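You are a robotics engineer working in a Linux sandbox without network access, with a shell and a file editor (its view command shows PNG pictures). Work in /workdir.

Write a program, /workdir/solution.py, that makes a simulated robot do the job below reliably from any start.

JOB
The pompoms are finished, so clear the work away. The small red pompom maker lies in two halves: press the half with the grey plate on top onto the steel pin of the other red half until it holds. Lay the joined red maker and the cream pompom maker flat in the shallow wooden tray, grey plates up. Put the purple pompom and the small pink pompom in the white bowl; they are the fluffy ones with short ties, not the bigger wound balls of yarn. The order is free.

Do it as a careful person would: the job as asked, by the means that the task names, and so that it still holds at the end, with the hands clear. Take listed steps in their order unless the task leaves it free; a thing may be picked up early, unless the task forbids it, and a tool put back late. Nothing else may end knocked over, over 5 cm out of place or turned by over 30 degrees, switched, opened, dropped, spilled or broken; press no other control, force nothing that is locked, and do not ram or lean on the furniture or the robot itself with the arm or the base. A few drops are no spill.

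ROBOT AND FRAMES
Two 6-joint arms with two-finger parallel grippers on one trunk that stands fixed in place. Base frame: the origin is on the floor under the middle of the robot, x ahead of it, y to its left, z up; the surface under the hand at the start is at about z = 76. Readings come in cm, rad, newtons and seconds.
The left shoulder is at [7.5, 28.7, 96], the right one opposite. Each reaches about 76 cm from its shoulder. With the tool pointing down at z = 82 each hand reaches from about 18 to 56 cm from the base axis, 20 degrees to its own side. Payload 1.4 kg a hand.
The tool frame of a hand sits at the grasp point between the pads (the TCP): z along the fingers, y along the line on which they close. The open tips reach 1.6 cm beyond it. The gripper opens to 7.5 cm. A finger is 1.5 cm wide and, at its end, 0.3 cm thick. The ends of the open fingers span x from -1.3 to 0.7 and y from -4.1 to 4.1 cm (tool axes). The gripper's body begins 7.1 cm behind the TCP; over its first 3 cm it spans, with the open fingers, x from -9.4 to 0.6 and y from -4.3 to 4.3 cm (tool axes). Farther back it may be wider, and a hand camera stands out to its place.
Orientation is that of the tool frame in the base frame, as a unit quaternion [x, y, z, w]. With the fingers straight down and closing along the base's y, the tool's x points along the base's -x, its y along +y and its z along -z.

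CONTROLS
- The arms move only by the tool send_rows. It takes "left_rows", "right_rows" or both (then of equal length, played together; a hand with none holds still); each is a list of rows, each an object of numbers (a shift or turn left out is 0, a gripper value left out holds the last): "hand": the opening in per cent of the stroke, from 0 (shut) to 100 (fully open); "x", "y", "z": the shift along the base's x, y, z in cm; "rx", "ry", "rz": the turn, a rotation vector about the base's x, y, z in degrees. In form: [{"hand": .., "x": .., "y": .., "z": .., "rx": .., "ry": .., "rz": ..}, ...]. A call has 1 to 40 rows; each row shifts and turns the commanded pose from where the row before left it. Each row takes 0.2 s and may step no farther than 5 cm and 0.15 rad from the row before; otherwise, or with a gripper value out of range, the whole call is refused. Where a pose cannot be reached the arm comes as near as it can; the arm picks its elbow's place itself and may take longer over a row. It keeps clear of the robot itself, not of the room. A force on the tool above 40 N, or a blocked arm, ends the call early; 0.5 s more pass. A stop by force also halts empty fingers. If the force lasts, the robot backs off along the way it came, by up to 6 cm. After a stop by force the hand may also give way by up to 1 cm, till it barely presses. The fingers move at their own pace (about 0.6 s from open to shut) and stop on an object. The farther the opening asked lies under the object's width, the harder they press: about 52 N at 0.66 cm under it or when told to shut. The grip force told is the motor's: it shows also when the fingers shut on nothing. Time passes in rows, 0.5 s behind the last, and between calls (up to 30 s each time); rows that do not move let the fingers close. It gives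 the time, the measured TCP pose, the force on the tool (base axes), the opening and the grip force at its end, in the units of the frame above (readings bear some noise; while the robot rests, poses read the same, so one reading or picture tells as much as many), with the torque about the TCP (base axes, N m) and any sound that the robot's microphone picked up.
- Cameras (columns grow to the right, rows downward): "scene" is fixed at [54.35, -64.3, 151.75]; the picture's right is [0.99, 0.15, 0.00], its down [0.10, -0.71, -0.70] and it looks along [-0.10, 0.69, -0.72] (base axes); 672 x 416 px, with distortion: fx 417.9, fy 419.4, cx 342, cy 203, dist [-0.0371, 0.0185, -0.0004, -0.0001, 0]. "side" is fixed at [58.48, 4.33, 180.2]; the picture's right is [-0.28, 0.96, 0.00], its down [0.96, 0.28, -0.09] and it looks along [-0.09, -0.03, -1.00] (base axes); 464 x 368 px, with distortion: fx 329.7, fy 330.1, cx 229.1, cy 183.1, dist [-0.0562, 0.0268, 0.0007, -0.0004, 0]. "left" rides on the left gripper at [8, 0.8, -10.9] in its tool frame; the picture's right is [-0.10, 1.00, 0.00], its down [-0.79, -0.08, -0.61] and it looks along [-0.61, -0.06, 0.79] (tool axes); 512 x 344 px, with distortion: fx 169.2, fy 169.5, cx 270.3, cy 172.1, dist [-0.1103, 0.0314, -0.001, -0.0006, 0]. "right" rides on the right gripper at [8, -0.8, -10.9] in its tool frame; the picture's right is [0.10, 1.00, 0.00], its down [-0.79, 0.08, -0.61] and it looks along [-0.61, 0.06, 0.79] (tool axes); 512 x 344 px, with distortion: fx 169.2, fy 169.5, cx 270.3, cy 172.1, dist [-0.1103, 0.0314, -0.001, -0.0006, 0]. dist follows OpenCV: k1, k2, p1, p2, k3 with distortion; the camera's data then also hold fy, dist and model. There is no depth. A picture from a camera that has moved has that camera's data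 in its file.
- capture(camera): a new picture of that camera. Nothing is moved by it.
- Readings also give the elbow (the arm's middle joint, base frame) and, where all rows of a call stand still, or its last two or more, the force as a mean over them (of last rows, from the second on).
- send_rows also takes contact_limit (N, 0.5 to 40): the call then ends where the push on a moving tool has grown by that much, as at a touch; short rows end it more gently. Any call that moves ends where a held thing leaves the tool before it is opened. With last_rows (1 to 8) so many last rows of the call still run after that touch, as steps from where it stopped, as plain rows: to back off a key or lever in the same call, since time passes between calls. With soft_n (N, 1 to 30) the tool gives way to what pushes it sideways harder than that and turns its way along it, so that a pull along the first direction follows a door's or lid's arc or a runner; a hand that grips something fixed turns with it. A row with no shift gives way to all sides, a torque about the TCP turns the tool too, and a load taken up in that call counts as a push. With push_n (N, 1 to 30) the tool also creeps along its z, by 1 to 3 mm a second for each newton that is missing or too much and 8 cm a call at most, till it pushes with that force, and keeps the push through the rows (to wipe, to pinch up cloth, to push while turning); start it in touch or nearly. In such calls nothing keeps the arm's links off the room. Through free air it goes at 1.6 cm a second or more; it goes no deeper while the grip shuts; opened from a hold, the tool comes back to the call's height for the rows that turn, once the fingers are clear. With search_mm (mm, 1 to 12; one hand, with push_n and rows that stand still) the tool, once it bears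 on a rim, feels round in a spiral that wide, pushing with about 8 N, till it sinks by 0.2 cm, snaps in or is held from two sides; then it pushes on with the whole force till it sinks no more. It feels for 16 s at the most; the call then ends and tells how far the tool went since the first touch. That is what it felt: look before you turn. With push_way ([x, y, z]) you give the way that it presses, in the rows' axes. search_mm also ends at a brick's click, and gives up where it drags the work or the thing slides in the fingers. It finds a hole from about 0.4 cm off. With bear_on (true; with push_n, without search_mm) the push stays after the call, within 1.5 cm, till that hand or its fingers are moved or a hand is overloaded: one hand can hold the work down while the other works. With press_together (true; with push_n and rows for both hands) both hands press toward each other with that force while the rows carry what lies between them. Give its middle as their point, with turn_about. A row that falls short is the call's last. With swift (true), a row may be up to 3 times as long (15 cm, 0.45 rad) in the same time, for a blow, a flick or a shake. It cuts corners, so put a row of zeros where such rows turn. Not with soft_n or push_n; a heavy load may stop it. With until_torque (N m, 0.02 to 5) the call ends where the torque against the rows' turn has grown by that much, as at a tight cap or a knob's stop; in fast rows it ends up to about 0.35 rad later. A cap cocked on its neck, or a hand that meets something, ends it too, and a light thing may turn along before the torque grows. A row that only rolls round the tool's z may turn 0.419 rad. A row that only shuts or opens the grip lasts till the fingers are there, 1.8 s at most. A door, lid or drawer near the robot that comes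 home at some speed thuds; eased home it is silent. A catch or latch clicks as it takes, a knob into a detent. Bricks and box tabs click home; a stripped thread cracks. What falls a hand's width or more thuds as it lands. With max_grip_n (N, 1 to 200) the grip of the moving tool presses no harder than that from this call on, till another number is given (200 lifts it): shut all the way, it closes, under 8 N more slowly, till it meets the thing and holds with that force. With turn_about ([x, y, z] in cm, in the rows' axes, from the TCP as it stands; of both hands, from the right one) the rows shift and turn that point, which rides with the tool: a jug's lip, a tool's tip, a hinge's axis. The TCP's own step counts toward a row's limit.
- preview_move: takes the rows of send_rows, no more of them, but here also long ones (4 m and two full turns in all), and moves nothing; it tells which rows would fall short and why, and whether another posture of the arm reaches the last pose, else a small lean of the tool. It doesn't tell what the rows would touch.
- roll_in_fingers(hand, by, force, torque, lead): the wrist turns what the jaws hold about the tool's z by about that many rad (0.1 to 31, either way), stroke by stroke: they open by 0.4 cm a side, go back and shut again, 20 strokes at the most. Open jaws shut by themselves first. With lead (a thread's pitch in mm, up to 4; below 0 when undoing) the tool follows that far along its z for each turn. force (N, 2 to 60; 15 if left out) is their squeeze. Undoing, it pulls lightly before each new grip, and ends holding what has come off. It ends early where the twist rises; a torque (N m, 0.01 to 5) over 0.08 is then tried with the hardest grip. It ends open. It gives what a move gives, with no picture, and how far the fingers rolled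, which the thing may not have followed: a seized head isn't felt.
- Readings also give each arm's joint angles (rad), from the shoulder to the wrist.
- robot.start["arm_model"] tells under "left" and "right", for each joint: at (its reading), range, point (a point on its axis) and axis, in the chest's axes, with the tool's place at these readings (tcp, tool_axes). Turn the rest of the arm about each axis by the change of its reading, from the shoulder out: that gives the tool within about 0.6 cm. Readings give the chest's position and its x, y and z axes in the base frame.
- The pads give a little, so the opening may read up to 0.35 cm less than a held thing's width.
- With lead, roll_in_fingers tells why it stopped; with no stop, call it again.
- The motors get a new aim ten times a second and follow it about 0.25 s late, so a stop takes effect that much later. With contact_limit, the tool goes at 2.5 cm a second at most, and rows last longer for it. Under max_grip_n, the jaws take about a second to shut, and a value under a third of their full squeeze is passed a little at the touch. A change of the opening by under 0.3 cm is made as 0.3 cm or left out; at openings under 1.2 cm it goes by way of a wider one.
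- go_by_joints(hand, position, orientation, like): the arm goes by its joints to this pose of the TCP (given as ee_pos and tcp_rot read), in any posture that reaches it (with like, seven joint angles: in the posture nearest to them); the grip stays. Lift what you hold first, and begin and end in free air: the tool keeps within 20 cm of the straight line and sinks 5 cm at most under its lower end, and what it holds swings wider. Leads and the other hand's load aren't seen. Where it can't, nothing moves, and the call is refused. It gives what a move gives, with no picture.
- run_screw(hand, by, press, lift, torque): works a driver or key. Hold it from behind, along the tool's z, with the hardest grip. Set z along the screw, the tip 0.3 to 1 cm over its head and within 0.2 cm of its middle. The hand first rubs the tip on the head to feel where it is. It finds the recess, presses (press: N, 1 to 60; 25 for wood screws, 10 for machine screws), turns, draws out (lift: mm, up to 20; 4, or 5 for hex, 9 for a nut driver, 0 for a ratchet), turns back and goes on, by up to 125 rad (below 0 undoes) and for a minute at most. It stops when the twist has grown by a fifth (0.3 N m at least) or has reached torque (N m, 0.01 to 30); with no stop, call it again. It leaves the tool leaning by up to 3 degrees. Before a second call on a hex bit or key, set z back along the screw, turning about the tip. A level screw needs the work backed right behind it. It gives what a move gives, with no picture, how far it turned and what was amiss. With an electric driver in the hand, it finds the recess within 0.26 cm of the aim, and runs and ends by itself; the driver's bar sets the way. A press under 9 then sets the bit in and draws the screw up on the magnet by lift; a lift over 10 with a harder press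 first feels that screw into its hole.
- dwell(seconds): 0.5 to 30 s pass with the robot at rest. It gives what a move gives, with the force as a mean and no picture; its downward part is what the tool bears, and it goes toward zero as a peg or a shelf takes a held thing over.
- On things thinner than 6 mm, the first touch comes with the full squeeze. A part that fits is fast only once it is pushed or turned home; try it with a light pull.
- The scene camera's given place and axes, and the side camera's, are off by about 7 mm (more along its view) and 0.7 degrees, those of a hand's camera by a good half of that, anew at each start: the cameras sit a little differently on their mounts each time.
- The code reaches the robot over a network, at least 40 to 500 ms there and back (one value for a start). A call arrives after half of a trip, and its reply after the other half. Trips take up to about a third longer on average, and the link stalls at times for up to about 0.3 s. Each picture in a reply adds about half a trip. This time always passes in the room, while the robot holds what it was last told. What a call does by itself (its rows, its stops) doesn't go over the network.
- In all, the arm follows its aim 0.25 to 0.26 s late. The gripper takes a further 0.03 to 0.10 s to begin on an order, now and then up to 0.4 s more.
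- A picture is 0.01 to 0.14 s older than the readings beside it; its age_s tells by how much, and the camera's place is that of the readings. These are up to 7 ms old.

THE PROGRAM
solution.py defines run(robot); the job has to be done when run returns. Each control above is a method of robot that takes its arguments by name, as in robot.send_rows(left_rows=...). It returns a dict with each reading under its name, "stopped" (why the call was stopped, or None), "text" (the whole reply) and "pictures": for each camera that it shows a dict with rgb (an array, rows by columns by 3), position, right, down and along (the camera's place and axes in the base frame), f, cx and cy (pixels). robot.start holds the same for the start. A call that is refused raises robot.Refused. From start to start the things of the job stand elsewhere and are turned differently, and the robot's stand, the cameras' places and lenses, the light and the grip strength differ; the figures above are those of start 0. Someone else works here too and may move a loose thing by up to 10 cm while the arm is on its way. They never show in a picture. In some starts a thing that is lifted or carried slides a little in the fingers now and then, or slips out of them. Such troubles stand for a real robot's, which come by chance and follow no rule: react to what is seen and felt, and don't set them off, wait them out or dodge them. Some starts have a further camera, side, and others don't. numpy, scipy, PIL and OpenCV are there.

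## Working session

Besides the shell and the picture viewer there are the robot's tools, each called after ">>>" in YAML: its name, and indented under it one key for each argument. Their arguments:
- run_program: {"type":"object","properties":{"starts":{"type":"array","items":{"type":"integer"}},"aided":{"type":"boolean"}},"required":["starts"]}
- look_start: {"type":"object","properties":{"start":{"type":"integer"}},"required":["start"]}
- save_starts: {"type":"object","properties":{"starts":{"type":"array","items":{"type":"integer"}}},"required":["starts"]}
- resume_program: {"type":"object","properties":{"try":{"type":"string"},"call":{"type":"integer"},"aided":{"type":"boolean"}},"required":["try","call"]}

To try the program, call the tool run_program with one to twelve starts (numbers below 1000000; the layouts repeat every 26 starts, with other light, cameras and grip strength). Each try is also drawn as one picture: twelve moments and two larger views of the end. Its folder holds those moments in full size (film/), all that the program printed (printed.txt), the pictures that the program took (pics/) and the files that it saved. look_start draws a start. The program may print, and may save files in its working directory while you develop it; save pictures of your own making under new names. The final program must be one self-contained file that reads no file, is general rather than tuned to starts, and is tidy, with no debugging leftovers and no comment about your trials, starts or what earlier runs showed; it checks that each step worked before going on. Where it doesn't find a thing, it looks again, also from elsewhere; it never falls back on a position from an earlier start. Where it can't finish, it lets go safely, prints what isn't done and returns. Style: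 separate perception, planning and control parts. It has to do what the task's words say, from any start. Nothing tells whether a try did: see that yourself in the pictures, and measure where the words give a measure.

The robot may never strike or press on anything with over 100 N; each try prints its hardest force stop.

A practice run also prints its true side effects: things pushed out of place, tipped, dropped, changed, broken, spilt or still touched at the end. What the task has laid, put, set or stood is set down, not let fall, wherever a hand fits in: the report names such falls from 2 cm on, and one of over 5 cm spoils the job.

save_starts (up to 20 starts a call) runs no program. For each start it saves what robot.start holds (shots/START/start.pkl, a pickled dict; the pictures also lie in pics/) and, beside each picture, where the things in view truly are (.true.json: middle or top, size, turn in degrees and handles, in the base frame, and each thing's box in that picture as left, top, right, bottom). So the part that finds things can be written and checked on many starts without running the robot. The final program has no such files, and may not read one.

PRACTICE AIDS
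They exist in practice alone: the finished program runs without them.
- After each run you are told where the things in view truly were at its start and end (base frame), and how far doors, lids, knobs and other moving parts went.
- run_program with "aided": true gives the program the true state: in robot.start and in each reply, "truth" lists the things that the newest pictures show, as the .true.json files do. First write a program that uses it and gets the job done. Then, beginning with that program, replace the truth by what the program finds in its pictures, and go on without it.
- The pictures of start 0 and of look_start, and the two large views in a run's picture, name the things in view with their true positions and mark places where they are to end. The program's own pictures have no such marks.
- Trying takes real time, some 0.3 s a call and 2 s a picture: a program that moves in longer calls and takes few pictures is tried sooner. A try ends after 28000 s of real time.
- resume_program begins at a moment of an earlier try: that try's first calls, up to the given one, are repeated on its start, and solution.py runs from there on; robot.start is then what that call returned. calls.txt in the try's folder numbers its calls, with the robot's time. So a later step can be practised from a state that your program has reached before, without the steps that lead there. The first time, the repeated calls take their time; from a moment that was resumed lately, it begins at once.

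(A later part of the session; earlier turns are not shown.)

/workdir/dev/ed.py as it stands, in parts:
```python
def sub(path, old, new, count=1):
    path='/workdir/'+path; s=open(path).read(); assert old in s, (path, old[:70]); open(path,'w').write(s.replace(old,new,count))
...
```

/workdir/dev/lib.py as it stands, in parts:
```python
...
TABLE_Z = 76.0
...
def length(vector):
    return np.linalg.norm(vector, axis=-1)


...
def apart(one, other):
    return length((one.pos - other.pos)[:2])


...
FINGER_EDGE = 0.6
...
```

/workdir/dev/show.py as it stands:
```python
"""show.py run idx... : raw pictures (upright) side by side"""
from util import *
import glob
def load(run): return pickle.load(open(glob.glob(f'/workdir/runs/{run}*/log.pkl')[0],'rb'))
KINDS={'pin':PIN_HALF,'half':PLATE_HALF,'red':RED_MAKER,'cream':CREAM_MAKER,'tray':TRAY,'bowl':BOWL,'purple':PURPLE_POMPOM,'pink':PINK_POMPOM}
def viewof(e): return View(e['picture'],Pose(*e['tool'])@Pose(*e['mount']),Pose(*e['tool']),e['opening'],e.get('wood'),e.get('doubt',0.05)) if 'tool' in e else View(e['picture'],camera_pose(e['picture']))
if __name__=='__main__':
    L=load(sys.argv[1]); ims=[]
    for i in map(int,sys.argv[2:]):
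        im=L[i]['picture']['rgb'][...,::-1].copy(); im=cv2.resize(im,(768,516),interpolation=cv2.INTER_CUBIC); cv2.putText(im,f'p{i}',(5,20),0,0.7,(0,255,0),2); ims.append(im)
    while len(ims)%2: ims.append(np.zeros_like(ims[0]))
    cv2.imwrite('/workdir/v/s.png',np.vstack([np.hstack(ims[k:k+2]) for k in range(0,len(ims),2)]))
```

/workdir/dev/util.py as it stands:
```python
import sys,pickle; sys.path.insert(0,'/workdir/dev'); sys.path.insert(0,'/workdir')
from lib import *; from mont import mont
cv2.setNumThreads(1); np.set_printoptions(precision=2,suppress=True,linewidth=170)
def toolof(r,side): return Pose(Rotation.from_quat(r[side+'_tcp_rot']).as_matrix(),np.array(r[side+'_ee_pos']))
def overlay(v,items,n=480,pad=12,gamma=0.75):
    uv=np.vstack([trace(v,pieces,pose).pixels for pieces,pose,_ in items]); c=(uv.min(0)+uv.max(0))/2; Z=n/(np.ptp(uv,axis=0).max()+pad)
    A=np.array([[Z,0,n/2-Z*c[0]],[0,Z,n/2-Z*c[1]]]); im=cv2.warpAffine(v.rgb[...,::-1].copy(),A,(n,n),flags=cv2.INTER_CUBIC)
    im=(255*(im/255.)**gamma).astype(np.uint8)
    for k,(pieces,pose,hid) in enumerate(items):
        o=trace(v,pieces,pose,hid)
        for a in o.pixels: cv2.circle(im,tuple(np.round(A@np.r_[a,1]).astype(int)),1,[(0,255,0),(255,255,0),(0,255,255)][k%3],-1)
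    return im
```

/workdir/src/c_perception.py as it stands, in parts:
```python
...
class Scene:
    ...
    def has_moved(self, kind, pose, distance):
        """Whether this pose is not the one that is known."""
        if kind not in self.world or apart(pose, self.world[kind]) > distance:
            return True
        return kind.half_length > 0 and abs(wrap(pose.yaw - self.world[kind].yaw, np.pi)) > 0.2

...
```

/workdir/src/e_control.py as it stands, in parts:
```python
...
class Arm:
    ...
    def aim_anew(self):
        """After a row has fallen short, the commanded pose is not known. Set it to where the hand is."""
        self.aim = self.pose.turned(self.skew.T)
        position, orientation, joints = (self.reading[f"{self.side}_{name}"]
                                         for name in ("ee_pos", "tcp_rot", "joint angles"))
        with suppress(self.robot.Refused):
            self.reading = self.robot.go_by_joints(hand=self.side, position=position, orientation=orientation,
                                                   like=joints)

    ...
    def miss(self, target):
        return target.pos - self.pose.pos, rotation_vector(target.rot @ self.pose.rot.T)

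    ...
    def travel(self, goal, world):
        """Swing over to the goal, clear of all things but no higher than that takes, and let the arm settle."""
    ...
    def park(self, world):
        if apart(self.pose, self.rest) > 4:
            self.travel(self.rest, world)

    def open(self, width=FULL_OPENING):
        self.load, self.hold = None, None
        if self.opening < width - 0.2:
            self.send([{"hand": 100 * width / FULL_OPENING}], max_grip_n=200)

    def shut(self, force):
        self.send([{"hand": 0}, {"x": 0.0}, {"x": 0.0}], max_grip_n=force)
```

```bash
cd /workdir; grep -v "TEXT" runs/024_start56/trace.txt | cut -c1-190 | sed -n '1,45p'; grep -h "FAULT" runs/024_start5[2567]/trace.txt
```

```text
FAULTS {'half': 'drop', 'red': 'drop', 'cream': 'drop', 'purple': 'drop', 'pink': 'drop'}
#4 p1 SURVEY tray:[31.8 37.9]e1.0 bowl:[ 59.5 -20.6]e1.6 half:[ 41.3 -11.7]e0.4 pin:[46.2 -1.1]e1.2 cream:[56.5  7.2] purple:[65.2  1.1]e1.4 pink:[52.9 21. ]e1.0 {'scene': [0.0, 0.0], 'side'
ERRAND half ('pin', 'relay')
   #7 p2 see pin 0.85 s1.0 [46.62 -1.34 76.22] d [ 0.4 -0.2  0.2] tilt [0.6 0. ] err [0. 1.]
   #7 p2 nb  purple [66.04 -0.37 76.43] d [ 0.6 -1.3  0.4] err [ 0.1 -0.2]
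   #7 grasp right lean 10 az 52
   #12 p3 see pin 0.77 s1.0 [46.62 -1.51 76.2 ] d [ 0.  -0.2 -0. ] tilt [0.1 1.3] err [0.  0.8]
   #27 shut w 4.5 F 58.0
   #30 p4 hold pin [-0.   -0.    1.91] d [-0.01  0.21  0.09] turn [ 0.8 -1.2 -0.1]
   #32 p5 hold pin [-0.12  0.02  1.99] d [-0.12  0.03  0.08] turn [-1.7 -3.2  0.7]
   #32 place [33. -3. 76.] cost 0.7 lean 6
   #46 lowered, borne True off [0.15 0.07 1.34] lag 1.9
#54 p8 SURVEY tray:[32.2 37.7]e0.7 bowl:[ 59.9 -20.8]e1.3 half:[ 41.3 -11.7]e0.4 pin:[33.2 -2.9]e1.0 cream:[56.9  6.9] purple:[66.  -0.4]e0.2 pink:[53.3 20.7]e0.7 {'scene': [0.0, 0.0], 'side
ERRAND half ('half', 'direct')
   #56 p9 see half 0.84 s1.0 [ 40.93 -11.39  75.98] d [-0.3  0.3 -0. ] tilt [0.8 0. ] err [-0.1  0.6]
   #56 grasp right lean 0 az 88
   #61 p10 see half 0.86 s1.0 [ 40.7  -11.31  75.85] d [-0.2  0.1 -0.1] tilt [-0.4  0.9] err [-0.3  0.7]
   #81 lowered, borne True off [0.16 0.01 0.08] lag 1.9
   #83 shut w 4.5 F 58.4
   #86 p11 hold half [-0.    0.02  1.93] d [ 0.2  -0.2  -0.02] turn [0.2 0.3 0.6]
   FAULT let fall: half after 9/17 rows at [37.28, -2.94, 83.66]
   #89 SETBACK the right arm was stopped: the held thing left the tool
   #90 SETBACK the red half with the grey plate is not in the hand
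#100 p14 SURVEY tray:[32.2 37.7]e0.7 bowl:[ 59.9 -20.8]e1.3 half:[37.  -3.2] pin:[33.2 -2.9]e1.0 cream:[56.9  6.9] purple:[66.  -0.4]e0.2 pink:[53.3 20.7]e0.7 {'scene': [-0.2, 0.2], 'side': 
ERRAND half ('half', 'direct')
   #103 p15 see half NONE
   #105 p16 see half NONE
   #105 SETBACK the red half with the grey plate is not where it was seen
#111 p18 SURVEY tray:[32.2 37.7]e0.7 bowl:[ 59.9 -20.8]e1.3 half:[37.  -3.2] pin:[33.2 -2.9]e1.0 cream:[56.9  6.9] purple:[66.  -0.4]e0.2 pink:[53.3 20.7]e0.7 {'scene': [-0.2, 0.2], 'side': 
ERRAND half ('half', 'direct')
   #114 p19 see half NONE
   #116 p20 see half NONE
   #116 SETBACK the red half with the grey plate is not where it was seen
#121 p22 SURVEY tray:[32.2 37.7]e0.7 bowl:[ 59.9 -20.8]e1.3 half:[37.  -3.2] pin:[33.2 -2.9]e1.0 cream:[56.9  6.9] purple:[66.  -0.4]e0.2 pink:[53.3 20.7]e0.7 {'scene': [-0.2, 0.2], 'side': 
ERRAND half ('half', 'direct')
   #124 p23 see half 0.72 s1.0 [37.75 -5.06 76.25] d [ 0.7 -1.8 -9.6] tilt [-0.3  0.1] err [ 0.  -1.3]
   #124 p23 nb  pin [33.11 -5.18 76.06] d [-0.  -2.3  0.2] err [ 0.  -1.3]
   #126 p24 see half 0.89 s1.0 [37.41 -4.73 75.98] d [-0.3  0.3 -0.3] tilt [0.7 0.2] err [-0.3 -0.9]
   #128 p25 see half 0.88 s1.0 [37.44 -4.71 76.11] d [0.  0.  0.1] tilt [0.6 0.2] err [-0.3 -0.9]
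   #130 p26 see half 0.89 s1.0 [37.37 -4.66 76.03] d [-0.1  0.  -0.1] tilt [-0.1  0.3] err [-0.3 -0.9]
   #130 grasp left lean 10 az -154
   #135 p27 see half 0.90 s1.0 [37.34 -4.52 75.91] d [-0.   0.1 -0.1] tilt [ 0.7 -0.6] err [-0.4 -0.7]
   #149 lowered, borne True off [0.   0.01 0.13] lag 2.0
   #151 shut w 4.46 F 57.3
   #153 p28 hold half [-0.03  0.    2.16] d [-0.07  0.11  0.  ] turn [-1.5 -1.1 -0.6]
FAULTS {'half': 'moved', 'red': 'host', 'cream': 'drop', 'purple': 'moved', 'pink': 'host'}
   FAULT believed elsewhere: half [5.8 2.3 0. ]
   FAULT believed elsewhere: tray [-7.7 -0.4  0. ]
   FAULT let fall: cream after 7/24 rows at [55.26, 8.87, 83.12]
   FAULT believed elsewhere: purple [-8.4  1.5  0. ]
   FAULT believed elsewhere: bowl [-2.  -8.9  0. ]
FAULTS {'half': 'moved', 'red': 'moved', 'cream': 'moved', 'purple': 'moved', 'pink': 'moved'}
   FAULT believed elsewhere: half [-7.5 -2.   0. ]
   FAULT believed elsewhere: red [ 2.  -6.8  0. ]
   FAULT believed elsewhere: cream [2.2 5.7 0. ]
   FAULT believed elsewhere: purple [ 0.1 10.   0. ]
   FAULT believed elsewhere: pink [5.2 1.7 0. ]
FAULTS {'half': 'drop', 'red': 'drop', 'cream': 'drop', 'purple': 'drop', 'pink': 'drop'}
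   FAULT let fall: half after 9/17 rows at [37.28, -2.94, 83.66]
   FAULT let fall: red after 16/40 rows at [40.9, 12.12, 83.24]
   FAULT let fall: cream after 24/29 rows at [34.52, 31.37, 82.92]
   FAULT let fall: purple after 15/23 rows at [62.55, -17.5, 89.92]
   FAULT let fall: pink after 16/36 rows at [58.5, -0.35, 84.19]
FAULTS {'half': 'host', 'red': 'host', 'cream': 'drop', 'purple': 'drop', 'pink': 'drop'}
   FAULT believed elsewhere: pin [-7.9  2.   0. ]
   FAULT believed elsewhere: tray [ 5.8 -0.2  0. ]
   FAULT let fall: cream after 20/26 rows at [38.9, 25.26, 83.09]
   FAULT let fall: purple after 13/22 rows at [64.99, -21.66, 87.06]
   FAULT let fall: pink after 28/32 rows at [66.13, -26.24, 86.94]
```

```bash
cd /workdir; grep -v "TEXT" runs/024_start54/trace.txt | cut -c1-190 | sed -n '60,90p'; grep "TEXT" runs/024_start54/trace.txt | cut -c1-200 | tail -5; awk '$1>=210 && $1<=246' runs/024_start54/moves.txt | cut -c1-170
```

```text
   FAULT believed elsewhere: pink [-7.   2.7  0. ]
   #213 p33 see pink 0.88 s1.0 [48.04  9.63 76.64] d [ 7.4 -2.8  0.2] tilt [-0.1  0.6] err [-0.3 -0.4]
   #215 p34 see pink 0.68 s1.0 [48.08  9.72 76.71] d [0.  0.1 0.1] tilt [-0. -0.] err [-0.2 -0.3]
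   #215 grasp right lean 41 az 0
   #219 p35 see pink 0.56 s1.0 [48.27  9.83 76.3 ] d [ 0.2  0.1 -0.4] tilt [-0.  0.] err [-0.  -0.2]
   #238 shut w 0.99 F 7.0
   #242 p37 see bowl 0.92 s0.8 [ 57.57 -28.12  75.55] d [-0.2  0.1  0.2] tilt [-0.   0.2] err [0.2 0.2]
   #242 place [ 55.97 -30.89  79.3 ] cost 8.1 lean 20
   #263 p38 see bowl 0.97 s0.7 [ 57.72 -28.11  75.39] d [ 0.2  0.  -0.2] tilt [0.5 0.6] err [0.3 0.2]
   #263 p38 nb  pink [ 54.84 -30.27  77.83] d [-1.3  0.6 -1.5] err [0.2 0.2]
   #263 p38 inbowl pink [-2.  -2.   1.5] err [1.2 0.4]
   #263 CHECK ['pink'] True
#266 p40 SURVEY tray:[30.8  6. ] bowl:[ 57.7 -28.1]e0.4 {'scene': [0.0, 0.0], 'side': [0.7, 0.6]}
   #268 p41 see tray 0.79 s0.8 [30.61  4.89 76.02] d [-0.2 -1.1  0. ] tilt [0.4 0. ] err [-0.2 -1. ]
   #268 p41 see red 0.82 s1.0 [25.15  7.02 76.24] d [0.2 0.2 0.1] tilt [ 0.3 -0.1] err [-0.2 -1.3]
   #268 p41 see cream 0.59 s1.0 [36.    3.57 75.82] d [ 0.4  0.3 -0.2] tilt [0.2 0.6] err [ 0.1 -1.1]
   #268 CHECK ['red', 'cream'] True
   #271 p42 see bowl 0.99 s0.7 [ 57.79 -28.06  75.36] d [ 0.1  0.  -0. ] tilt [0.5 0.3] err [0.4 0.2]
   #271 p42 inbowl purple [1.9 0.8 1.5] err [0.7 0.5]
   #271 p42 inbowl pink [-1.9 -2.   1.5] err [1.3 0.4]
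   #271 CHECK ['purple', 'pink'] True
   #58 TEXT ['heard: snap']
210 r open pos [ 23.91 -46.44  98.89] lag [ 0.36 -0.07  0.89] [-0.8 -0.3 -0.5] F [2.7, -1.3, 1.3] w 7.51 0.1 t 317.1
212 r travel<hover_over pos [40.84 11.87 89.08] lag [0.32 0.05 1.22] [ 0.7 -0.4 -1.1] F [-5.6, -5.8, -1.7] w 7.51 0.0 t 337.6
213 r open pos [40.84 11.87 89.08] lag [0.32 0.05 1.22] [ 0.7 -0.4 -1.1] F [-5.6, -5.8, -1.7] w 7.51 0.0 t 337.6
214 r travel<hover_over pos [47.77  9.66 88.79] lag [0.26 0.03 1.28] [ 0.6 -0.9 -0. ] F [-2.9, -3.3, -1.0] w 7.51 0.1 t 344.0
216 r approach<close_in pos [47.75  9.81 86.8 ] lag [0.32 0.16 1.29] [ 0.4 -0.8 -0.5] F [-3.7, -5.3, -1.3] w 7.51 0.0 t 345.8
217 r approach<close_in pos [47.65  9.74 85.12] lag [0.32 0.14 1.6 ] [ 0.4 -1.  -0.6] F [1.0, 3.6, 2.2] w 7.51 0.0 t 346.8
218 r approach<close_in pos [47.55  9.79 83.23] lag [0.31 0.21 1.55] [ 0.5 -1.3 -0.7] F [5.1, 6.0, 1.3] w 7.51 0.1 t 347.8
220 r lower<take pos [47.61  9.73 83.  ] lag [0.28 0.13 1.62] [ 0.5 -1.4 -0.7] F [-3.2, -4.7, 1.1] w 7.51 0.1 t 348.8
221 r lower<take pos [47.63  9.76 82.82] lag [0.3  0.16 1.74] [ 0.5 -1.5 -0.8] F [-1.7, -1.3, 0.4] w 7.51 0.1 t 349.6
222 r lower<take pos [47.66  9.82 82.57] lag [0.33 0.22 1.79] [ 0.7 -1.6 -0.8] F [-0.5, -0.4, 2.9] w 7.51 0.0 t 350.4
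223 r lower<take pos [47.68  9.83 82.37] lag [0.35 0.23 1.89] [ 0.7 -1.6 -0.8] F [-0.8, -1.0, 0.9] w 7.51 0.0 t 351.2
224 r lower<take pos [47.71  9.81 82.01] lag [0.38 0.21 1.83] [ 0.6 -1.6 -0.8] F [-0.6, -0.7, 0.9] w 7.51 0.1 t 352.0
225 r lower<take pos [47.66  9.93 81.75] lag [0.33 0.33 1.87] [ 0.9 -1.6 -0.7] F [4.7, 5.0, 0.9] w 7.51 0.0 t 352.8
226 r lower<take pos [47.67  9.87 81.36] lag [0.34 0.27 1.78] [ 0.7 -1.6 -0.8] F [0.8, 1.0, 1.2] w 7.51 0.1 t 353.6
227 r lower<take pos [47.67  9.86 81.01] lag [0.34 0.26 1.73] [ 0.6 -1.6 -0.7] F [-2.0, -1.2, 1.6] w 7.51 0.1 t 354.4
228 r lower<take pos [47.69  9.87 80.75] lag [0.36 0.27 1.77] [ 0.6 -1.6 -0.7] F [-0.5, -0.2, 1.3] w 7.51 0.0 t 355.2
229 r lower<take pos [47.64  9.87 80.43] lag [0.31 0.27 1.75] [ 0.6 -1.5 -0.7] F [-0.1, 0.3, 2.8] w 7.51 0.1 t 356.0
230 r lower<take pos [47.63  9.79 80.05] lag [0.3  0.19 1.67] [ 0.5 -1.5 -0.8] F [-4.8, -6.1, 1.9] w 7.51 0.1 t 356.8
231 r lower<take pos [47.65  9.84 79.93] lag [0.32 0.24 1.85] [ 0.7 -1.6 -0.8] F [-0.1, 0.5, 1.6] w 7.51 0.1 t 357.6
232 r lower<take pos [47.65  9.81 79.62] lag [0.32 0.21 1.84] [ 0.5 -1.5 -0.8] F [-1.1, 0.3, 2.1] w 7.51 0.0 t 358.4
233 r lower<take pos [47.68  9.81 79.28] lag [0.35 0.21 1.8 ] [ 0.6 -1.5 -0.8] F [-1.5, -1.3, 1.0] w 7.51 0.1 t 359.2
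234 r lower<take pos [47.61  9.84 78.94] lag [0.28 0.24 1.76] [ 0.6 -1.5 -0.7] F [0.7, 3.3, 1.3] w 7.51 0.0 t 360.1
235 r lower<take pos [47.63  9.9  78.55] lag [0.3  0.3  1.67] [ 0.6 -1.5 -0.7] F [2.1, 2.8, 1.1] w 7.51 0.1 t 360.9
236 r lower<take pos [47.68  9.91 78.31] lag [0.35 0.31 1.73] [ 0.6 -1.5 -0.7] F [-1.3, -1.3, 2.8] w 7.51 0.1 t 361.6
237 r lower<take pos [47.6   9.86 78.01] lag [0.27 0.26 1.69] [ 0.6 -1.5 -0.7] F [0.0, -0.4, 0.9] w 7.51 0.1 t 362.4
239 r rise<take pos [47.35  9.41 80.45] lag [ 0.02 -0.19 -0.36] [-0.7 -0.2 -0.4] F [5.7, 8.0, -2.0] w 0.99 7.5 t 369.6
241 r travel<carry pos [ 55.71 -30.88  87.91] lag [0.24 0.18 1.42] [ 0.3 -1.1 -0.6] F [2.1, -0.3, 1.3] w 0.99 7.3 t 377.7
243 r approach<put pos [ 55.48 -30.9   87.68] lag [0.37 0.23 1.19] [ 0.4 -1.3 -0.7] F [-1.8, 1.2, 0.1] w 0.99 6.6 t 379.1
244 r lower<put pos [ 55.3  -30.96  87.13] lag [0.29 0.21 1.44] [ 0.4 -1.  -0.7] F [0.3, 0.1, 1.8] w 0.99 7.1 t 379.9
245 r lower<put pos [ 55.33 -30.95  86.49] lag [0.32 0.22 1.6 ] [ 0.4 -1.1 -0.7] F [-0.1, 0.1, 2.4] w 0.99 7.0 t 380.7
246 r lower<put pos [ 55.22 -30.96  85.53] lag [0.21 0.21 1.44] [ 0.4 -1.  -0.7] F [0.2, 0.4, 1.6] w 0.99 7.0 t 381.5
```

```bash
cd /workdir; cat src/d_planning.py
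```

```text
# ======================================================================================================== planning
# A world maps each kind of thing to its pose. A hold is the pose of the tool in the frame of the thing it grips.

HOVER = 8.0
DETOUR_COST = 3.0
TRUNK_FRONT, TRUNK_TOP = 16.3, 86.8
AZIMUTHS = np.radians(np.arange(0, 360, 15))
LOOKOUTS = [np.array([x, y, TABLE_Z]) for y in (-26.0, 0.0, 26.0) for x in (36.0, 56.0)]
LEANS = np.radians([0, -15, 10, 20, 28, 35, 41, 46, 50, 53, 56])


def tool_rotation(azimuth, lean):
    """Fingers that close level and lean from straight down toward the azimuth, with the camera behind them."""
    return rotation(azimuth * UP) @ rotation([0, -lean, 0]) @ np.diag([-1.0, 1.0, -1.0])


def stack(poses):
    return np.array([pose.rot for pose in poses]), np.array([pose.pos for pose in poses])


class Reach:
    """Which tool poses an arm can take: it turns on its base, bends in one plane, and swings and rolls its wrist.

    The tool is truly tilted a few degrees from its readings, mostly in that plane; skews holds what was seen of it.
    """
    JOINTS = [0, 1, 3, 4, 5, 6]

    def __init__(self, start, side):
        model = start["arm_model"][side]
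        chest = Pose(np.array(start["chest axes"], float).T, np.array(start["chest position"], float))
        tool = chest @ Pose(np.array(model["tool_axes"], float).T, np.array(model["tcp"], float))
        base, shoulder, elbow, pitch, swing, _ = chest(model["point"])[self.JOINTS]
        axes = np.array(model["axis"], float)[self.JOINTS] @ chest.rot.T
        wrist = swing + axes[4] * (axes[4] @ (pitch - swing))
        self.base = base * [1, 1, 0]
        self.shoulder = np.array([length((shoulder - base)[:2]), shoulder[2]])
        self.links = length(np.diff([shoulder, elbow, pitch, wrist], axis=0))
        self.wrist = tool.inverse()(wrist)
        level = np.cross(UP, wrist - base)
        senses = np.sign((axes * [UP, level, level, level, np.cross(level, wrist - pitch), tool.normal]).sum(axis=1))
        leeway = (np.array(model["range"]).T - model["at"])[:, self.JOINTS]
        self.limits = self._angles(*stack([tool]))[0] + np.sort(senses * leeway, axis=0)
        self.skews = []

    def level_axes(self, point):
        """The direction from the arm's base out to this point, or to each of these, and the one to its left."""
        outward = (point - self.base) * [1, 1, 0] / self.distance(point)[..., None]
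        return np.stack([outward, np.cross(UP, outward)], axis=-2)

    def skew(self, point):
        """The turn that is to be expected, at this point or at these, from the tool's reading to its true pose."""
        expected = np.sum(self.skews, axis=0) / (len(self.skews) + np.array([0.6, 0.15]))
        return Rotation.from_rotvec(expected @ self.level_axes(point)).as_matrix()

    def _angles(self, rots, places):
        upper, fore, last = self.links
        wrist = places + rots @ self.wrist - self.base
        bearing = heading(wrist)
        outward = np.c_[np.cos(bearing), np.sin(bearing), np.zeros(len(bearing))]
        fingers = rots[:, :, 2]
        dip = np.arctan2(-fingers[:, 2], (fingers * outward).sum(axis=1))
        swing = np.arcsin(np.clip((fingers * np.cross(outward, UP)).sum(axis=1), -1, 1))
        across = np.einsum("ni,nij->nj", -np.sin(dip)[:, None] * outward - np.cos(dip)[:, None] * UP, rots)
        span = np.c_[length(wrist[:, :2]) - last * np.cos(dip), wrist[:, 2] + last * np.sin(dip)] - self.shoulder
        bend = np.arccos(np.clip((length(span) ** 2 - upper ** 2 - fore ** 2) / (2 * upper * fore), -1, 1))
        upper_dip = -heading(span) - np.arctan2(fore * np.sin(bend), upper + fore * np.cos(bend))
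        angles = np.c_[bearing, upper_dip, bend, dip - upper_dip - bend, swing, -heading(across)]
        return angles, upper + fore - length(span)

    def slack(self, rots, places):
        """About how far each pose is from the end of the arm's reach; below zero beyond it."""
        angles, stretch = self._angles(self.skew(places).transpose(0, 2, 1) @ rots, places)
        return np.minimum(stretch, 15 * np.minimum(angles - self.limits[0], self.limits[1] - angles).min(axis=1))

    def confine(self, aim):
        """Draw a commanded pose back from the stop of the wrist and from the arm's full stretch."""
        for _ in range(3):
            (angles,), (stretch,) = self._angles(*stack([aim]))
            overbent = max(angles[3] - self.limits[1, 3] + 0.03, 0.0)
            aim = aim.turned(rotation(-overbent * self.level_axes(aim.pos)[1]))
            aim = aim.shifted(min(stretch - 0.6, 0.0) * along(angles[0]))
        return aim

    def distance(self, point):
        return length((point - self.base)[..., :2])

    def sag(self, point):
        """About how far the hand stays under its aim out there."""
        return 0.05 * max(self.distance(point) - 35.0, 0.0)

    def stiffness(self, point):
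        """How many times harder than at middle reach the hand presses there for the same lag."""
        return max((36.0 / self.distance(point)) ** 2, 1.0)

    def pose(self, radius, bearing, z, lean):
        return Pose(tool_rotation(bearing, lean), self.base + radius * along(bearing) + z * UP)


def gap(kind, pose, points):
    """How far the points are from a thing, which counts as solid down to the table; below zero inside it."""
    local = (points - pose.pos) @ pose.rot
    flat, above = local[..., :2], local[..., 2] - kind.height
    if kind.form == "pompom":
        return np.hypot(length(flat), np.maximum(local[..., 2] - kind.grip_height, 0)) - 0.8 * kind.radius
    if kind is TRAY:
        aside = np.maximum((np.abs(flat) - TRAY_OUTER).max(axis=-1), (TRAY_INNER - np.abs(flat)).min(axis=-1))
    elif kind is BOWL:
        inside = np.interp(local[..., 2], BOWL_INSIDE[:, 1], BOWL_INSIDE[:, 0])
        aside = np.maximum(length(flat) - kind.radius, 0.85 * (inside - length(flat)))
    else:
        bar = length(np.maximum(np.abs(flat) - [kind.half_length - 0.8, 0], 0)) - 0.8
        aside = np.minimum(length(flat) - kind.radius, bar)
    return np.where((aside > 0) & (above > 0), np.hypot(aside, above), np.maximum(aside, above))


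def clearance(rots, places, points, obstacles):
    """For each pose, the least gap between its points and the obstacles or the robot's own trunk."""
    spread = points @ rots.transpose(0, 2, 1) + places[:, None]
    trunk = np.maximum(spread[..., 0] - TRUNK_FRONT, spread[..., 2] - TRUNK_TOP)
    return np.min([trunk] + [gap(kind, pose, spread) for kind, pose in obstacles.items()], axis=(0, 2))


def height_over_table(rots, places, points):
    return (rots[:, 2] @ points.T).min(axis=1) + places[:, 2] - TABLE_Z


def hand_points(opening):
    """Points on the hand, and in the space that its fingertips sweep as they shut."""
    depths, least, thickness = np.array(FINGER_SECTIONS[::-1]).T
    fingers = [[x, side * (opening / 2 + np.interp(z, depths, thickness)), z]
               for z in np.linspace(depths[0], depths[-1], 8) for side in (1, -1)
               for x in np.linspace(np.interp(z, depths, least), FINGER_EDGE, 3)]
    swept = [[x, y, z] for z, far_edge, _ in FINGER_SECTIONS[:2] for x in (far_edge, FINGER_EDGE)
             for y in np.linspace(-0.4, 0.4, 9) * opening]
    palm = [[x, y, -5.5] for x in (-9.4, -4.3, FINGER_EDGE) for y in (-2.0, 2.0)]
    return np.vstack([fingers, swept, palm, camera_points()])


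def camera_points():
    box = np.array(list(itertools.product((-1.2, 1.2), (-2.0, 0.0, 2.0), (-1.2, 1.2)))) + CAMERA_BOX
    return np.vstack([box, CAMERA_BOX * [0.5, 1, 1]])


def body_points(kind):
    if kind.form == "pompom":
        return lathe([(0.5 * kind.radius, 0.0), (kind.radius, kind.grip_height)], count=8)
    ends = [(side * kind.half_length * share, y) for side in (1, -1) for share in (0.75, 1.0) for y in (-0.7, 0.7)]
    return np.vstack([circle(kind.radius, 0.0, count=12), prism(ends, 0.0)])


def loose_opening(kind):
    """An opening that is just clear of the thing."""
    return min(FULL_OPENING, 2 * kind.radius + (0.3 if kind.form == "pompom" else 1.2))


def shortage(value, wanted):
    return np.maximum(wanted - value, 0) ** 2


def posture_costs(reach, tools, opening, obstacles, lean_weight=3.0):
    """What speaks against each of these tool poses: little reach to spare, a strong lean, things close by."""
    rots, places = stack(tools)
    slack = np.minimum(reach.slack(rots, places), reach.slack(rots, places + HOVER * UP) + 0.8)
    room = height_over_table(rots, places, camera_points()) - 0.3
    usable = (slack > 0.6) & (room > 0.3)
    room[usable] = np.minimum(room[usable], clearance(rots[usable], places[usable], hand_points(opening), obstacles))
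    lean = np.arccos(np.clip(-rots[:, 2, 2], -1, 1))
    costs = (lean_weight * lean ** 2 + shortage(slack, 3.5) / 2 + 6 * shortage(slack, 2.0)
             + 2 * shortage(room, 1.8) + 6 * shortage(room, 0.8) + 30 * (room < 0.1))
    return np.where(usable & (room > -0.5), costs, np.inf)


def pressing_costs(reach, tools, opening, obstacles):
    """A straight push and a steady hand need upright fingers and an arm that is not stretched far."""
    stretch = shortage(42.0, reach.distance(stack(tools)[1]))
    return posture_costs(reach, tools, opening, obstacles, lean_weight=80.0) + 0.4 * stretch


def make_hold(kind, azimuth, lean, shortfall=0.0):
    rot = tool_rotation(azimuth, lean)
    tip_z, tip_x, _ = FINGER_SECTIONS[0]
    depth = kind.grip_depth - shortfall
    place = kind.middle + 0.4 * shortfall * UP - rot @ [-0.44 * depth, 0, tip_z - depth]
    lowest = min((place + rot @ [x, 0, tip_z])[2] for x in (tip_x, FINGER_EDGE))
    return Pose(rot, place + max(0.15 - lowest, 0) * UP)


def possible_holds(kind):
    """Pairs of a hold and its cost. A maker is taken by its ring, clear of its hinges; a far pompom by the tips."""
    if kind.form == "pompom":
        return [(make_hold(kind, azimuth, lean, shortfall), 2.5 * shortfall ** 2)
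                for azimuth in AZIMUTHS for lean in LEANS for shortfall in (0.0, 0.5, 1.0)]
    return [(make_hold(kind, end + askew, lean), 6 * askew ** 2)
            for end in (0, np.pi) for askew in np.radians(np.arange(-40, 41, 10)) for lean in LEANS
            if abs(askew) < 0.45 + 0.5 * lean]


@dataclass
class Berths:
    """Poses in which a thing may be put down, each with a cost. The host is what it is put in or on, if anything."""
    host: Kind
    poses: list
    costs: np.ndarray


def free_berths(world, kind, host, poses, costs, wanted, least):
    room = clearance(*stack(poses), body_points(kind), without(world, kind))
    costs = costs + 2 * shortage(room, wanted)
    keep = np.flatnonzero(room > least)
    return Berths(host, [poses[index] for index in keep], costs[keep])


def tray_berths(world, kind):
    """Places toward either end of the tray, which leaves the other end for the other maker."""
    spots = [(side * x, y) for side in (1, -1) for x in (4.0, 5.0, 6.0, 7.0) for y in (-3.0, -1.5, 0.0, 1.5, 3.0)]
    poses = [world[TRAY] @ Pose.flat(x, y, TRAY_FLOOR, yaw) for x, y in spots for yaw in AZIMUTHS]
    costs = np.repeat([0.3 * (abs(x) - 6) ** 2 + 0.05 * y ** 2 for x, y in spots], len(AZIMUTHS))
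    return free_berths(world, kind, TRAY, poses, costs, wanted=2.2, least=0.7)


def rest_height(world, kind, point):
    """How high a pompom's foot comes to rest over this point of the bowl, on the bowl or on the other pompom."""
    bowl, size = world[BOWL], kind.grip_height
    radii = np.linspace(0, BOWL_INSIDE[-1, 0], 30)
    aside = np.abs(radii - length((point - bowl.pos)[:2]))
    floor = np.interp(radii, *BOWL_INSIDE.T)
    heights = [bowl.pos[2] + (floor + np.sqrt(np.maximum(size ** 2 - aside ** 2, 0)))[aside < size].max()]
    for other, pose in without(world, kind).items():
        between, touching = length((point - pose.pos)[:2]), size + other.grip_height
        if other.form == "pompom" and between < touching:
            heights.append(pose(other.middle)[2] + np.sqrt(touching ** 2 - between ** 2))
    return max(heights) - size


def bowl_berths(world, kind):
    """Places low in the bowl, somewhat off its middle so that both pompoms lie side by side."""
    poses, costs = [], []
    for radius, angle in itertools.product((2.2, 3.2), AZIMUTHS[::2]):
        point = world[BOWL].pos + radius * along(angle)
        height = rest_height(world, kind, point)
        for spare in (0.0, 0.6, 1.2):
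            poses.append(Pose.flat(*point[:2], height + spare))
            costs.append(1.5 * (height - world[BOWL].pos[2]) + 2.5 * spare)
    return Berths(BOWL, poses, np.array(costs))


def pin_berths(world):
    """The plate half seated on the pin half, in line with it."""
    return Berths(PIN_HALF, [world[PIN_HALF] @ Pose.flat(0, 0, JOINED_LIFT, yaw) for yaw in (0, np.pi)], np.zeros(2))


def table_berths(world, kind, taker, bareness):
    """Free places on the table from which the taker's arm can easily take the thing."""
    spots = [np.array([x, y, TABLE_Z]) for x in range(30, 49, 3) for y in range(-21, 22, 3)]
    poses, costs = [], []
    for spot in spots:
        if TRAY in world and (np.abs(world[TRAY].inverse()(spot)[:2]) < TRAY_OUTER).all():
            continue
        for askew in np.radians([0] if kind.form == "pompom" else [-40, -20, 0, 20, 40, 140, 160, 180, 200, 220]):
            poses.append(Pose.flat(*spot, heading(spot - taker.base) + askew))
            costs.append(0.03 * (taker.distance(spot) - 39) ** 2 + 0.04 * length(spot - world[kind].pos)
                         + np.sin(askew) ** 2 + 15 * (1 - bareness(spot)))
    return free_berths(world, kind, None, poses, np.array(costs), wanted=4.5, least=2.0)


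@dataclass
class Placement:
    cost: float
    berth: Pose = None
    tool: Pose = None


def plan_placement(reach, world, kind, hold, berths, near=None):
    """The best berth and tool pose for a thing held so. A maker keeps its lean; a pompom may be turned any way."""
    if not berths.poses:
        return Placement(np.inf)
    if kind.form == "pompom":
        middle = hold.inverse()(kind.middle)
        rots = [tool_rotation(azimuth, lean) for azimuth in AZIMUTHS for lean in LEANS]
        tools = [Pose(rot, berth(kind.middle) - rot @ middle) for berth in berths.poses for rot in rots]
    else:
        tools = [berth @ hold for berth in berths.poses]
    each = len(tools) // len(berths.poses)
    if berths.host is PIN_HALF:
        costs = pressing_costs(reach, tools, loose_opening(kind), without(world, kind, PIN_HALF))
    else:
        costs = posture_costs(reach, tools, loose_opening(kind), without(world, kind))
    costs += np.repeat(berths.costs, each) + change_costs(tools, near)
    best = costs.argmin()
    if costs[best] == np.inf:
        return Placement(np.inf)
    return Placement(costs[best], berths.poses[best // each], tools[best])


def differences(tools, other):
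    """By what angle each tool pose is turned from the other one, and how far it is shifted."""
    rots, places = stack(tools)
    return np.arccos(np.clip(((rots * other.rot).sum(axis=(1, 2)) - 1) / 2, -1, 1)), length((places - other.pos)[:, :2])


def change_costs(tools, near, shunned=()):
    """A slight preference for staying near the tool's present pose, and a strong one against grasps that failed."""
    costs = np.zeros(len(tools))
    if near is not None:
        turn, shift = differences(tools, near)
        costs += 1.5 * turn + 0.1 * shift
    for grasp in shunned:
        turn, shift = differences(tools, grasp)
        costs += 4.0 * np.exp(-(turn / 0.25) ** 2) * (shift < 3.0)
    return costs


def sight_costs(tools, point, obstacles):
    """What speaks against these tool poses if something is in the way of the camera's last look at the point."""
    rots, places = stack(tools)
    eyes = (places + rots @ CAMERA_BOX + 4.0 * UP)[:, None]
    lines = eyes + np.linspace(0.1, 0.8, 10)[:, None] * (point - eyes)
    return 3.0 * sum(gap(kind, pose, lines).min(axis=1) < 0 for kind, pose in obstacles.items())


@dataclass
class Transfer:
    """Which arm takes a thing by which hold, and the berth that it can then put it in."""
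    cost: float
    side: str = None
    hold: Pose = None
    berth: Pose = None


def plan_transfer(reaches, world, kind, berths, near, shunned):
    """The best hold with which one arm can both take the thing and put it in one of the berths."""
    holds, hold_costs = zip(*possible_holds(kind))
    tools = [world[kind] @ hold for hold in holds]
    obstacles = without(world, kind)
    hold_costs += change_costs(tools, near, shunned) + sight_costs(tools, world[kind](kind.middle), obstacles)
    best = Transfer(np.inf)
    for side, reach in reaches.items():
        costs = posture_costs(reach, tools, FULL_OPENING, obstacles) + hold_costs
        for index in np.argsort(costs)[:1 if kind.form == "pompom" else None]:
            if costs[index] >= best.cost:
                break
            placement = plan_placement(reach, world, kind, holds[index], berths)
            if costs[index] + placement.cost < best.cost:
                best = Transfer(costs[index] + placement.cost, side, holds[index], placement.berth)
    return best


@dataclass
class Errand:
    """A thing to move: to its goal, or, given a taker, to a place on the table that suits the taker's arm."""
    kind: Kind
    taker: Reach = None
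    bareness: object = None

    def berths(self, world):
        if self.taker:
            return table_berths(world, self.kind, self.taker, self.bareness)
        if self.kind is PLATE_HALF:
            return pin_berths(world)
        return (tray_berths if HOMES[self.kind] is TRAY else bowl_berths)(world, self.kind)

    def plan(self, reaches, world, shunned=(), near=None):
        others = without(world, PIN_HALF) if self.kind is PLATE_HALF and is_stacked(world) else world
        return plan_transfer(reaches, others, self.kind, self.berths(world), near, shunned)


class Press:
    """The errand to press on the red maker's plate with the fingertips."""
    kind = RED_MAKER

    def plan(self, reaches, world, shunned=(), near=None):
        rots = [tool_rotation(azimuth, lean) for azimuth in AZIMUTHS for lean in LEANS]
        holds = [Pose(rot, self.kind.height * UP - FINGER_SECTIONS[0][0] * rot[:, 2]) for rot in rots]
        tools = [world[self.kind] @ hold for hold in holds]
        best = Transfer(np.inf)
        for side, reach in reaches.items():
            costs = pressing_costs(reach, tools, FULL_OPENING, without(world, self.kind))
            costs += change_costs(tools, near, shunned)
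            if costs.min() < best.cost:
                best = Transfer(costs.min(), side, holds[costs.argmin()])
        return best


def choose_errand(reaches, world, kind, bareness, shunned):
    """Take the thing straight to its goal, or first bring it or the pin half nearer; None if neither can be done."""
    direct = Errand(kind)
    best, least = direct, direct.plan(reaches, world, shunned).cost
    for moved, taker in itertools.product([kind, PIN_HALF] if kind is PLATE_HALF else [kind], reaches.values()):
        if least < DETOUR_COST:
            break
        detour = Errand(moved, taker, bareness)
        first = detour.plan(reaches, world, shunned)
        if DETOUR_COST + first.cost < least:
            cost = DETOUR_COST + first.cost + min(direct.plan(reaches, {**world, moved: first.berth}).cost, 100.0)
            if cost < least:
                best, least = detour, cost
    return best if np.isfinite(least) else None


def choose_onward(reaches, side, world, kind, hold, bareness):
    """For a thing already held: straight to its home, or to the table in reach of the arm nearest to that."""
    direct = Errand(kind)
    if plan_placement(reaches[side], world, kind, hold, direct.berths(world)).cost < 2 * DETOUR_COST:
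        return direct
    return Errand(kind, min(reaches.values(), key=lambda reach: reach.distance(world[HOMES[kind]].pos)), bareness)


def plan_look(reaches, world, point):
    """The arm and the pose, well above all things, from which a hand's camera shows this point best."""
    options = []
    for side, reach in reaches.items():
        bearing, distance = heading(point - reach.base), reach.distance(point)
        radii = np.repeat(np.minimum(max(distance, 28.0), [90.0, 66.0, 60.0, 54.0, 48.0, 40.0]), len(LEANS))
        tools = [reach.pose(radius, bearing, TABLE_Z + 15, lean) for radius, lean in zip(radii, itertools.cycle(LEANS))]
        costs = posture_costs(reach, tools, FULL_OPENING, world) + 0.15 * (distance - radii) + 0.01 * distance
        options.append((costs.min(), side, tools[costs.argmin()]))
    return min(options, key=lambda option: option[0])[1:]


def swing_path(reach, start, goal):
    """Poses from start to goal that swing about the arm's base and never turn the wrist through its stop."""
    polar, leans = [], []
    for pose in (start, goal):
        bearing = heading(pose.pos - reach.base)
        azimuth = bearing + wrap(heading(pose.rot[:, 1]) - np.pi / 2 - bearing)
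        polar.append(np.array([reach.distance(pose.pos), bearing, pose.pos[2], azimuth]))
        leans.append(rotation(-azimuth * UP) @ pose.rot)
    change, tip = polar[1] - polar[0], rotation_vector(leans[1] @ leans[0].T)
    count = 2 + int(max(length(goal.pos - start.pos) / 2.0, abs(change[3]) / 0.09, length(tip) / 0.09))
    path = []
    for share in np.linspace(0, 1, count):
        radius, bearing, z, azimuth = polar[0] + share * change
        path.append(Pose(rotation(azimuth * UP) @ rotation(share * tip) @ leans[0],
                         reach.base + radius * along(bearing) + z * UP))
    return path


def plan_route(reach, start, goal, points, obstacles, margin):
    """The swing from start to goal, raised no more than it takes to keep the points clear of table and things."""
    path = swing_path(reach, start, goal)
    rots, places = stack(path)
    lifts = np.maximum(margin - height_over_table(rots, places, points), 0)
    for _ in range(30):
        lifts += 0.5 * (clearance(rots, places + lifts[:, None] * UP, points, obstacles) < margin)
    steps_apart = np.abs(np.subtract.outer(np.arange(len(path)), np.arange(len(path))))
    lifts = (lifts - np.maximum(steps_apart - 2, 0)).max(axis=1)
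    route = [pose.shifted((lift + reach.sag(pose.pos)) * UP) for pose, lift in zip(path + [goal], [*lifts, 0.0])]
    return route[:1] + route
```

```bash
cd /workdir/dev; python3 - <<'EOF'
from show import *
L=load('024_start54')
for i,e in enumerate(L):
    t=e['truth'].get('tray')
    if i>=20: print(i,e['call'],e['camera'],t and (t['centre'],t.get('yaw',t.get('turn'))), {k:v.get('centre') for k,v in e['truth'].items() if k in('cream','pink')})
print(L[0]['truth'].get('tray') or L[10]['truth'].get('tray'))
EOF
python3 show.py 024_start54 33 34 35 36; cat ../runs/024_start54/calls.txt | sed -n '210,216p;238,243p' | cut -c1-200
```

```text
20 143 scene None {'pink': [48.3, 10.0, 78.0]}
21 144 side None {'pink': [48.3, 10.0, 78.0]}
22 146 left ([32.1, 7.7, 77.5], -10.0) {'pink': [48.3, 10.0, 78.0], 'cream': [37.1, 6.6, 78.9]}
23 148 scene None {'pink': [48.3, 10.0, 78.0]}
24 149 side None {'pink': [48.3, 10.0, 78.0]}
25 152 right None {'pink': [48.3, 10.0, 78.0], 'cream': [37.1, 6.6, 78.9]}
26 156 right None {'pink': [48.3, 10.0, 78.0], 'cream': [37.1, 6.6, 78.9]}
27 180 right None {'pink': [48.3, 10.0, 78.0], 'cream': [37.1, 6.6, 78.9]}
28 182 right None {'pink': [48.3, 10.0, 78.0]}
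29 184 right None {'pink': [48.3, 10.0, 78.0]}
30 207 right None {'pink': [48.3, 10.0, 78.0]}
31 209 scene None {'pink': [48.3, 10.0, 78.0]}
32 210 side None {'pink': [48.3, 10.0, 78.0]}
33 213 right ([32.1, 7.7, 77.5], -10.0) {'pink': [48.3, 10.0, 78.0], 'cream': [37.1, 6.6, 78.9]}
34 215 right ([32.1, 7.7, 77.5], -10.0) {'pink': [48.3, 10.0, 78.0], 'cream': [37.1, 6.6, 78.9]}
35 219 right ([32.1, 7.7, 77.5], -10.0) {'pink': [48.3, 10.0, 78.0], 'cream': [37.1, 6.6, 78.9]}
36 240 right ([30.8, 5.9, 77.5], -17.0) {'pink': [48.0, 9.7, 80.5], 'cream': [35.9, 4.7, 78.9]}
37 242 right None {'pink': [56.4, -30.2, 88.1]}
38 263 right None {'pink': [54.6, -30.5, 79.9]}
39 265 scene None {'pink': [54.6, -30.5, 79.9]}
40 266 side None {'pink': [54.6, -30.5, 79.9]}
41 268 left ([30.8, 5.9, 77.5], -17.0) {'pink': [54.6, -30.5, 79.9], 'cream': [35.9, 4.7, 78.9]}
42 271 right None {'pink': [54.6, -30.5, 79.9]}
{'name': 'wooden tray', 'centre': [32.1, 7.7, 77.5], 'size': [26.0, 17.0, 3.0], 'yaw': -10.0, 'tilt': 0, 'foot_top_z': [76.0, 79.0]}
210 317.4 s capture
211 333.6 s send_rows
212 337.6 s send_rows
213 337.7 s capture
214 344.0 s send_rows
215 344.0 s capture
216 345.8 s send_rows
238 368.2 s send_rows
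239 369.6 s send_rows
240 369.7 s capture
241 377.7 s send_rows
242 377.8 s capture
243 379.1 s send_rows
```

View /workdir/runs/024_start54/film.png

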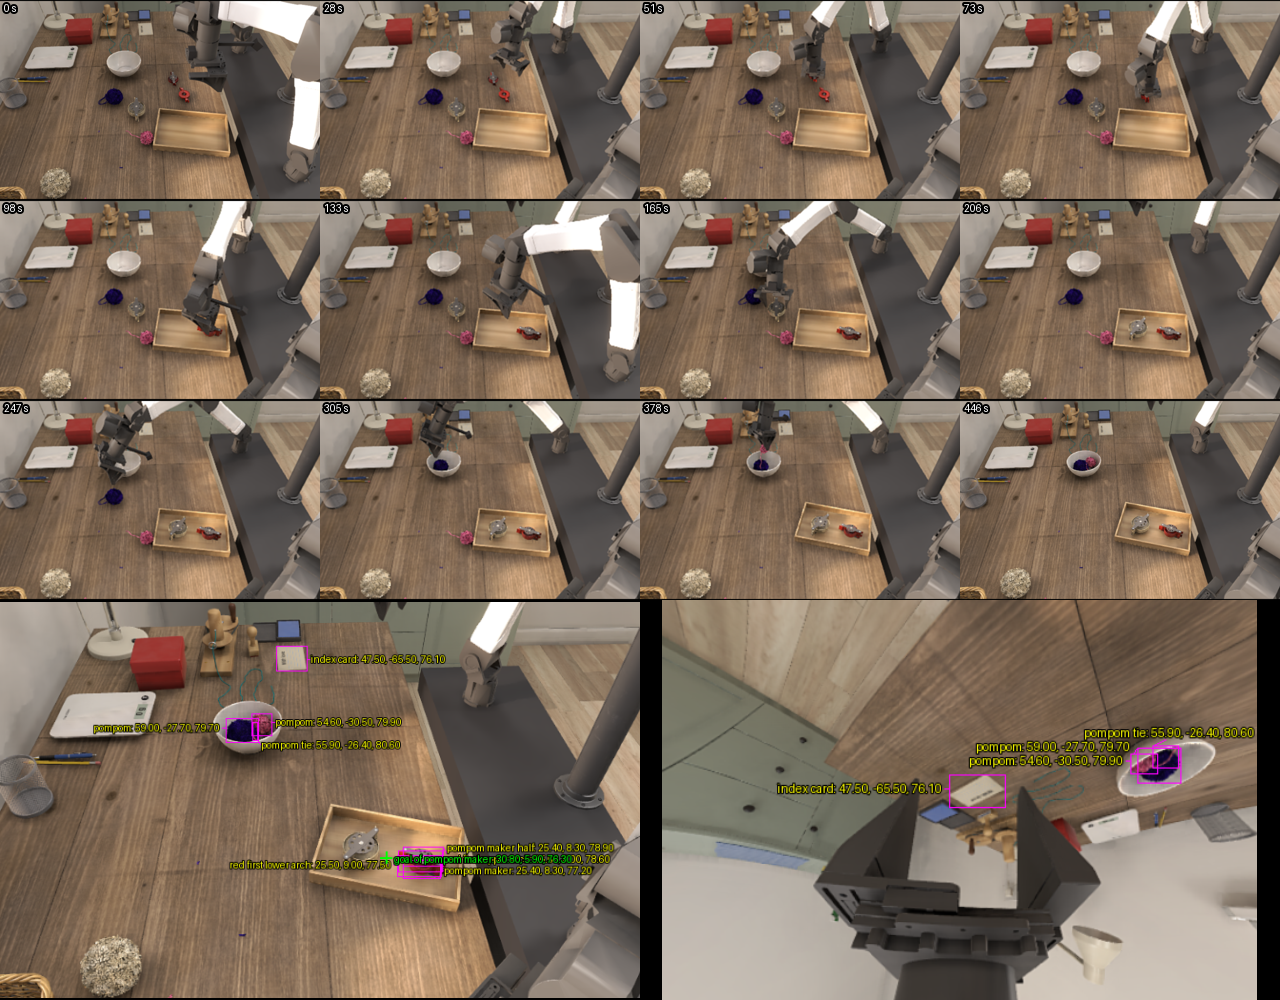

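```bash
cd /workdir; cp src/d_planning.py /tmp/d_old.py; cd dev && python3 - <<'EOF'
from ed import *
sub('src/d_planning.py', '''    """Points on the hand, and in the space that its fingertips sweep as they shut."""''', '''    """Points on the hand, and in the space that its fingers' ends sweep as they shut."""''')
sub('src/d_planning.py', '''FINGER_SECTIONS[:2] for x in (far_edge, FINGER_EDGE)
             for y in np.linspace(-0.4, 0.4, 9) * opening]''', '''FINGER_SECTIONS[:4] for x in (far_edge, FINGER_EDGE)
             for y in np.linspace(-0.4, 0.4, 7) * opening]''')
sub('src/c_perception.py', '''        if kind not in self.world or apart(pose, self.world[kind]) > distance:
            return True''', '''        if kind not in self.world or apart(pose, self.world[kind]) > distance or self.world[kind].pos[2] > TABLE_Z + 2:
            return True''')
sub('src/c_perception.py', '''        """Whether this pose is not the one that is known."""''', '''        """Whether this pose is not the one that is known. What was last known to be in the air has fallen."""''')
sub('src/e_control.py', '''        """After a row has fallen short, the commanded pose is not known. Set it to where the hand is."""''', '''        """After a call has ended early, the commanded pose may not be known. Set it to where the hand is."""''')
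sub('src/e_control.py', '''            self.travel(self.rest, world)
''', '''            self.travel(self.rest, world)
            shift, turn = self.miss(self.command)
            if length(shift) > 1.0 or length(turn) > 0.04:
                self.aim_anew()
''')
EOF
python3 - <<'EOF'
import glob, pickle, numpy as np
for f in sorted(glob.glob('/workdir/runs/0[12]*/log.pkl')):
    if '/024_' in f: continue
    try: L=pickle.load(open(f,'rb'))
    except Exception as e: continue
    first={}; touched=set(); out=[]
    for i,e in enumerate(L):
        ld=e.get('load')
        if ld: touched|={ld}|({'pin','half'} if ld in('red',) else set())|({'pin'} if ld=='half' else set())
        for k,t in e.get('truth',{}).items():
            p=np.array(t.get('centre',t.get('top')))
            if k in first and k not in touched and np.linalg.norm(p-first[k])>1.0:
                out.append(f'{k}@p{i}:{(p-first[k]).round(1)}'); touched.add(k)
            first.setdefault(k,p)
    if out: print(f.split('/')[-2],out)
EOF
cd /workdir; sed -n 1,40p dev/t22.py
```

```text
010_start3 ['tray@p39:[-5.8  4.   0. ]']
011_start2 ['tray@p35:[ 1.4 -0.2  1.1]']
013_start11 ['purple@p21:[15.  36.3  0.6]']
018_start25 ['purple@p38:[15.  36.3  0.6]']
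022_start37 ['purple@p23:[15.  36.3  0.6]']
from util import *
import time
from t5 import world_of
SH={PIN_HALF:'pin',PLATE_HALF:'half',RED_MAKER:'red',CREAM_MAKER:'cream',PURPLE_POMPOM:'purple',PINK_POMPOM:'pink'}
def one(s):
    st=pickle.load(open(f'/workdir/shots/{s}/start.pkl','rb')); reaches={side:Reach(st,side) for side in SIDES}; W=world_of(s); out=[]; t0=time.time()
    lean=lambda x:np.degrees(np.arccos(-x.rot[2,2])); bare=lambda p:1.0
    for kind in [PLATE_HALF,CREAM_MAKER,PURPLE_POMPOM,PINK_POMPOM]:
        for n in range(3):
            e=choose_errand(reaches,W,kind,bare,[])
            if e is None: out.append('NONE '+SH[kind]); break
            t=e.plan(reaches,W); p=plan_placement(reaches[t.side],W,e.kind,t.hold,e.berths(W))
            sl=lambda x:reaches[t.side].slack(*stack([x]))[0]
            txt=f'{SH[e.kind]}{"~" if e.taker else ""} {t.side[0]}{t.cost:4.1f} l{lean(t.hold):.0f}/{lean(p.tool):.0f} s{sl(W[e.kind]@t.hold):.1f}/{sl(p.tool):.1f}'
            if kind.form=='pompom' and not e.taker: txt+=f' z{p.berth.pos[2]-76:.1f}'
            out.append(txt); W[e.kind]=p.berth
            if kind.form=='pompom' and not e.taker: W[kind]=Pose.flat(*p.berth.pos[:2],rest_height(W,kind,p.berth.pos))
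            if e.kind is PLATE_HALF and not e.taker:
                hold=Pose.flat(0,0,JOINED_LIFT)@t.hold; W.pop(PLATE_HALF); W[RED_MAKER]=W.pop(PIN_HALF)
                o=choose_onward(reaches,t.side,W,RED_MAKER,hold,bare); p=plan_placement(reaches[t.side],W,RED_MAKER,hold,o.berths(W)); W[RED_MAKER]=p.berth
                out.append(f'red{"~" if o.taker else ""} {p.cost:.1f}')
                if o.taker:
                    e2=choose_errand(reaches,W,RED_MAKER,bare,[]); t=e2.plan(reaches,W); W[RED_MAKER]=t.berth; out.append(f'red{"~" if e2.taker else ""} {t.side[0]}{t.cost:.1f}')
            if not e.taker: break
    return f'{s:2d} '+' | '.join(out)+f' {time.time()-t0:.0f}s'
if __name__=='__main__':
    from multiprocessing import Pool
    print('\n'.join(Pool(2).map(one,range(26))))
```

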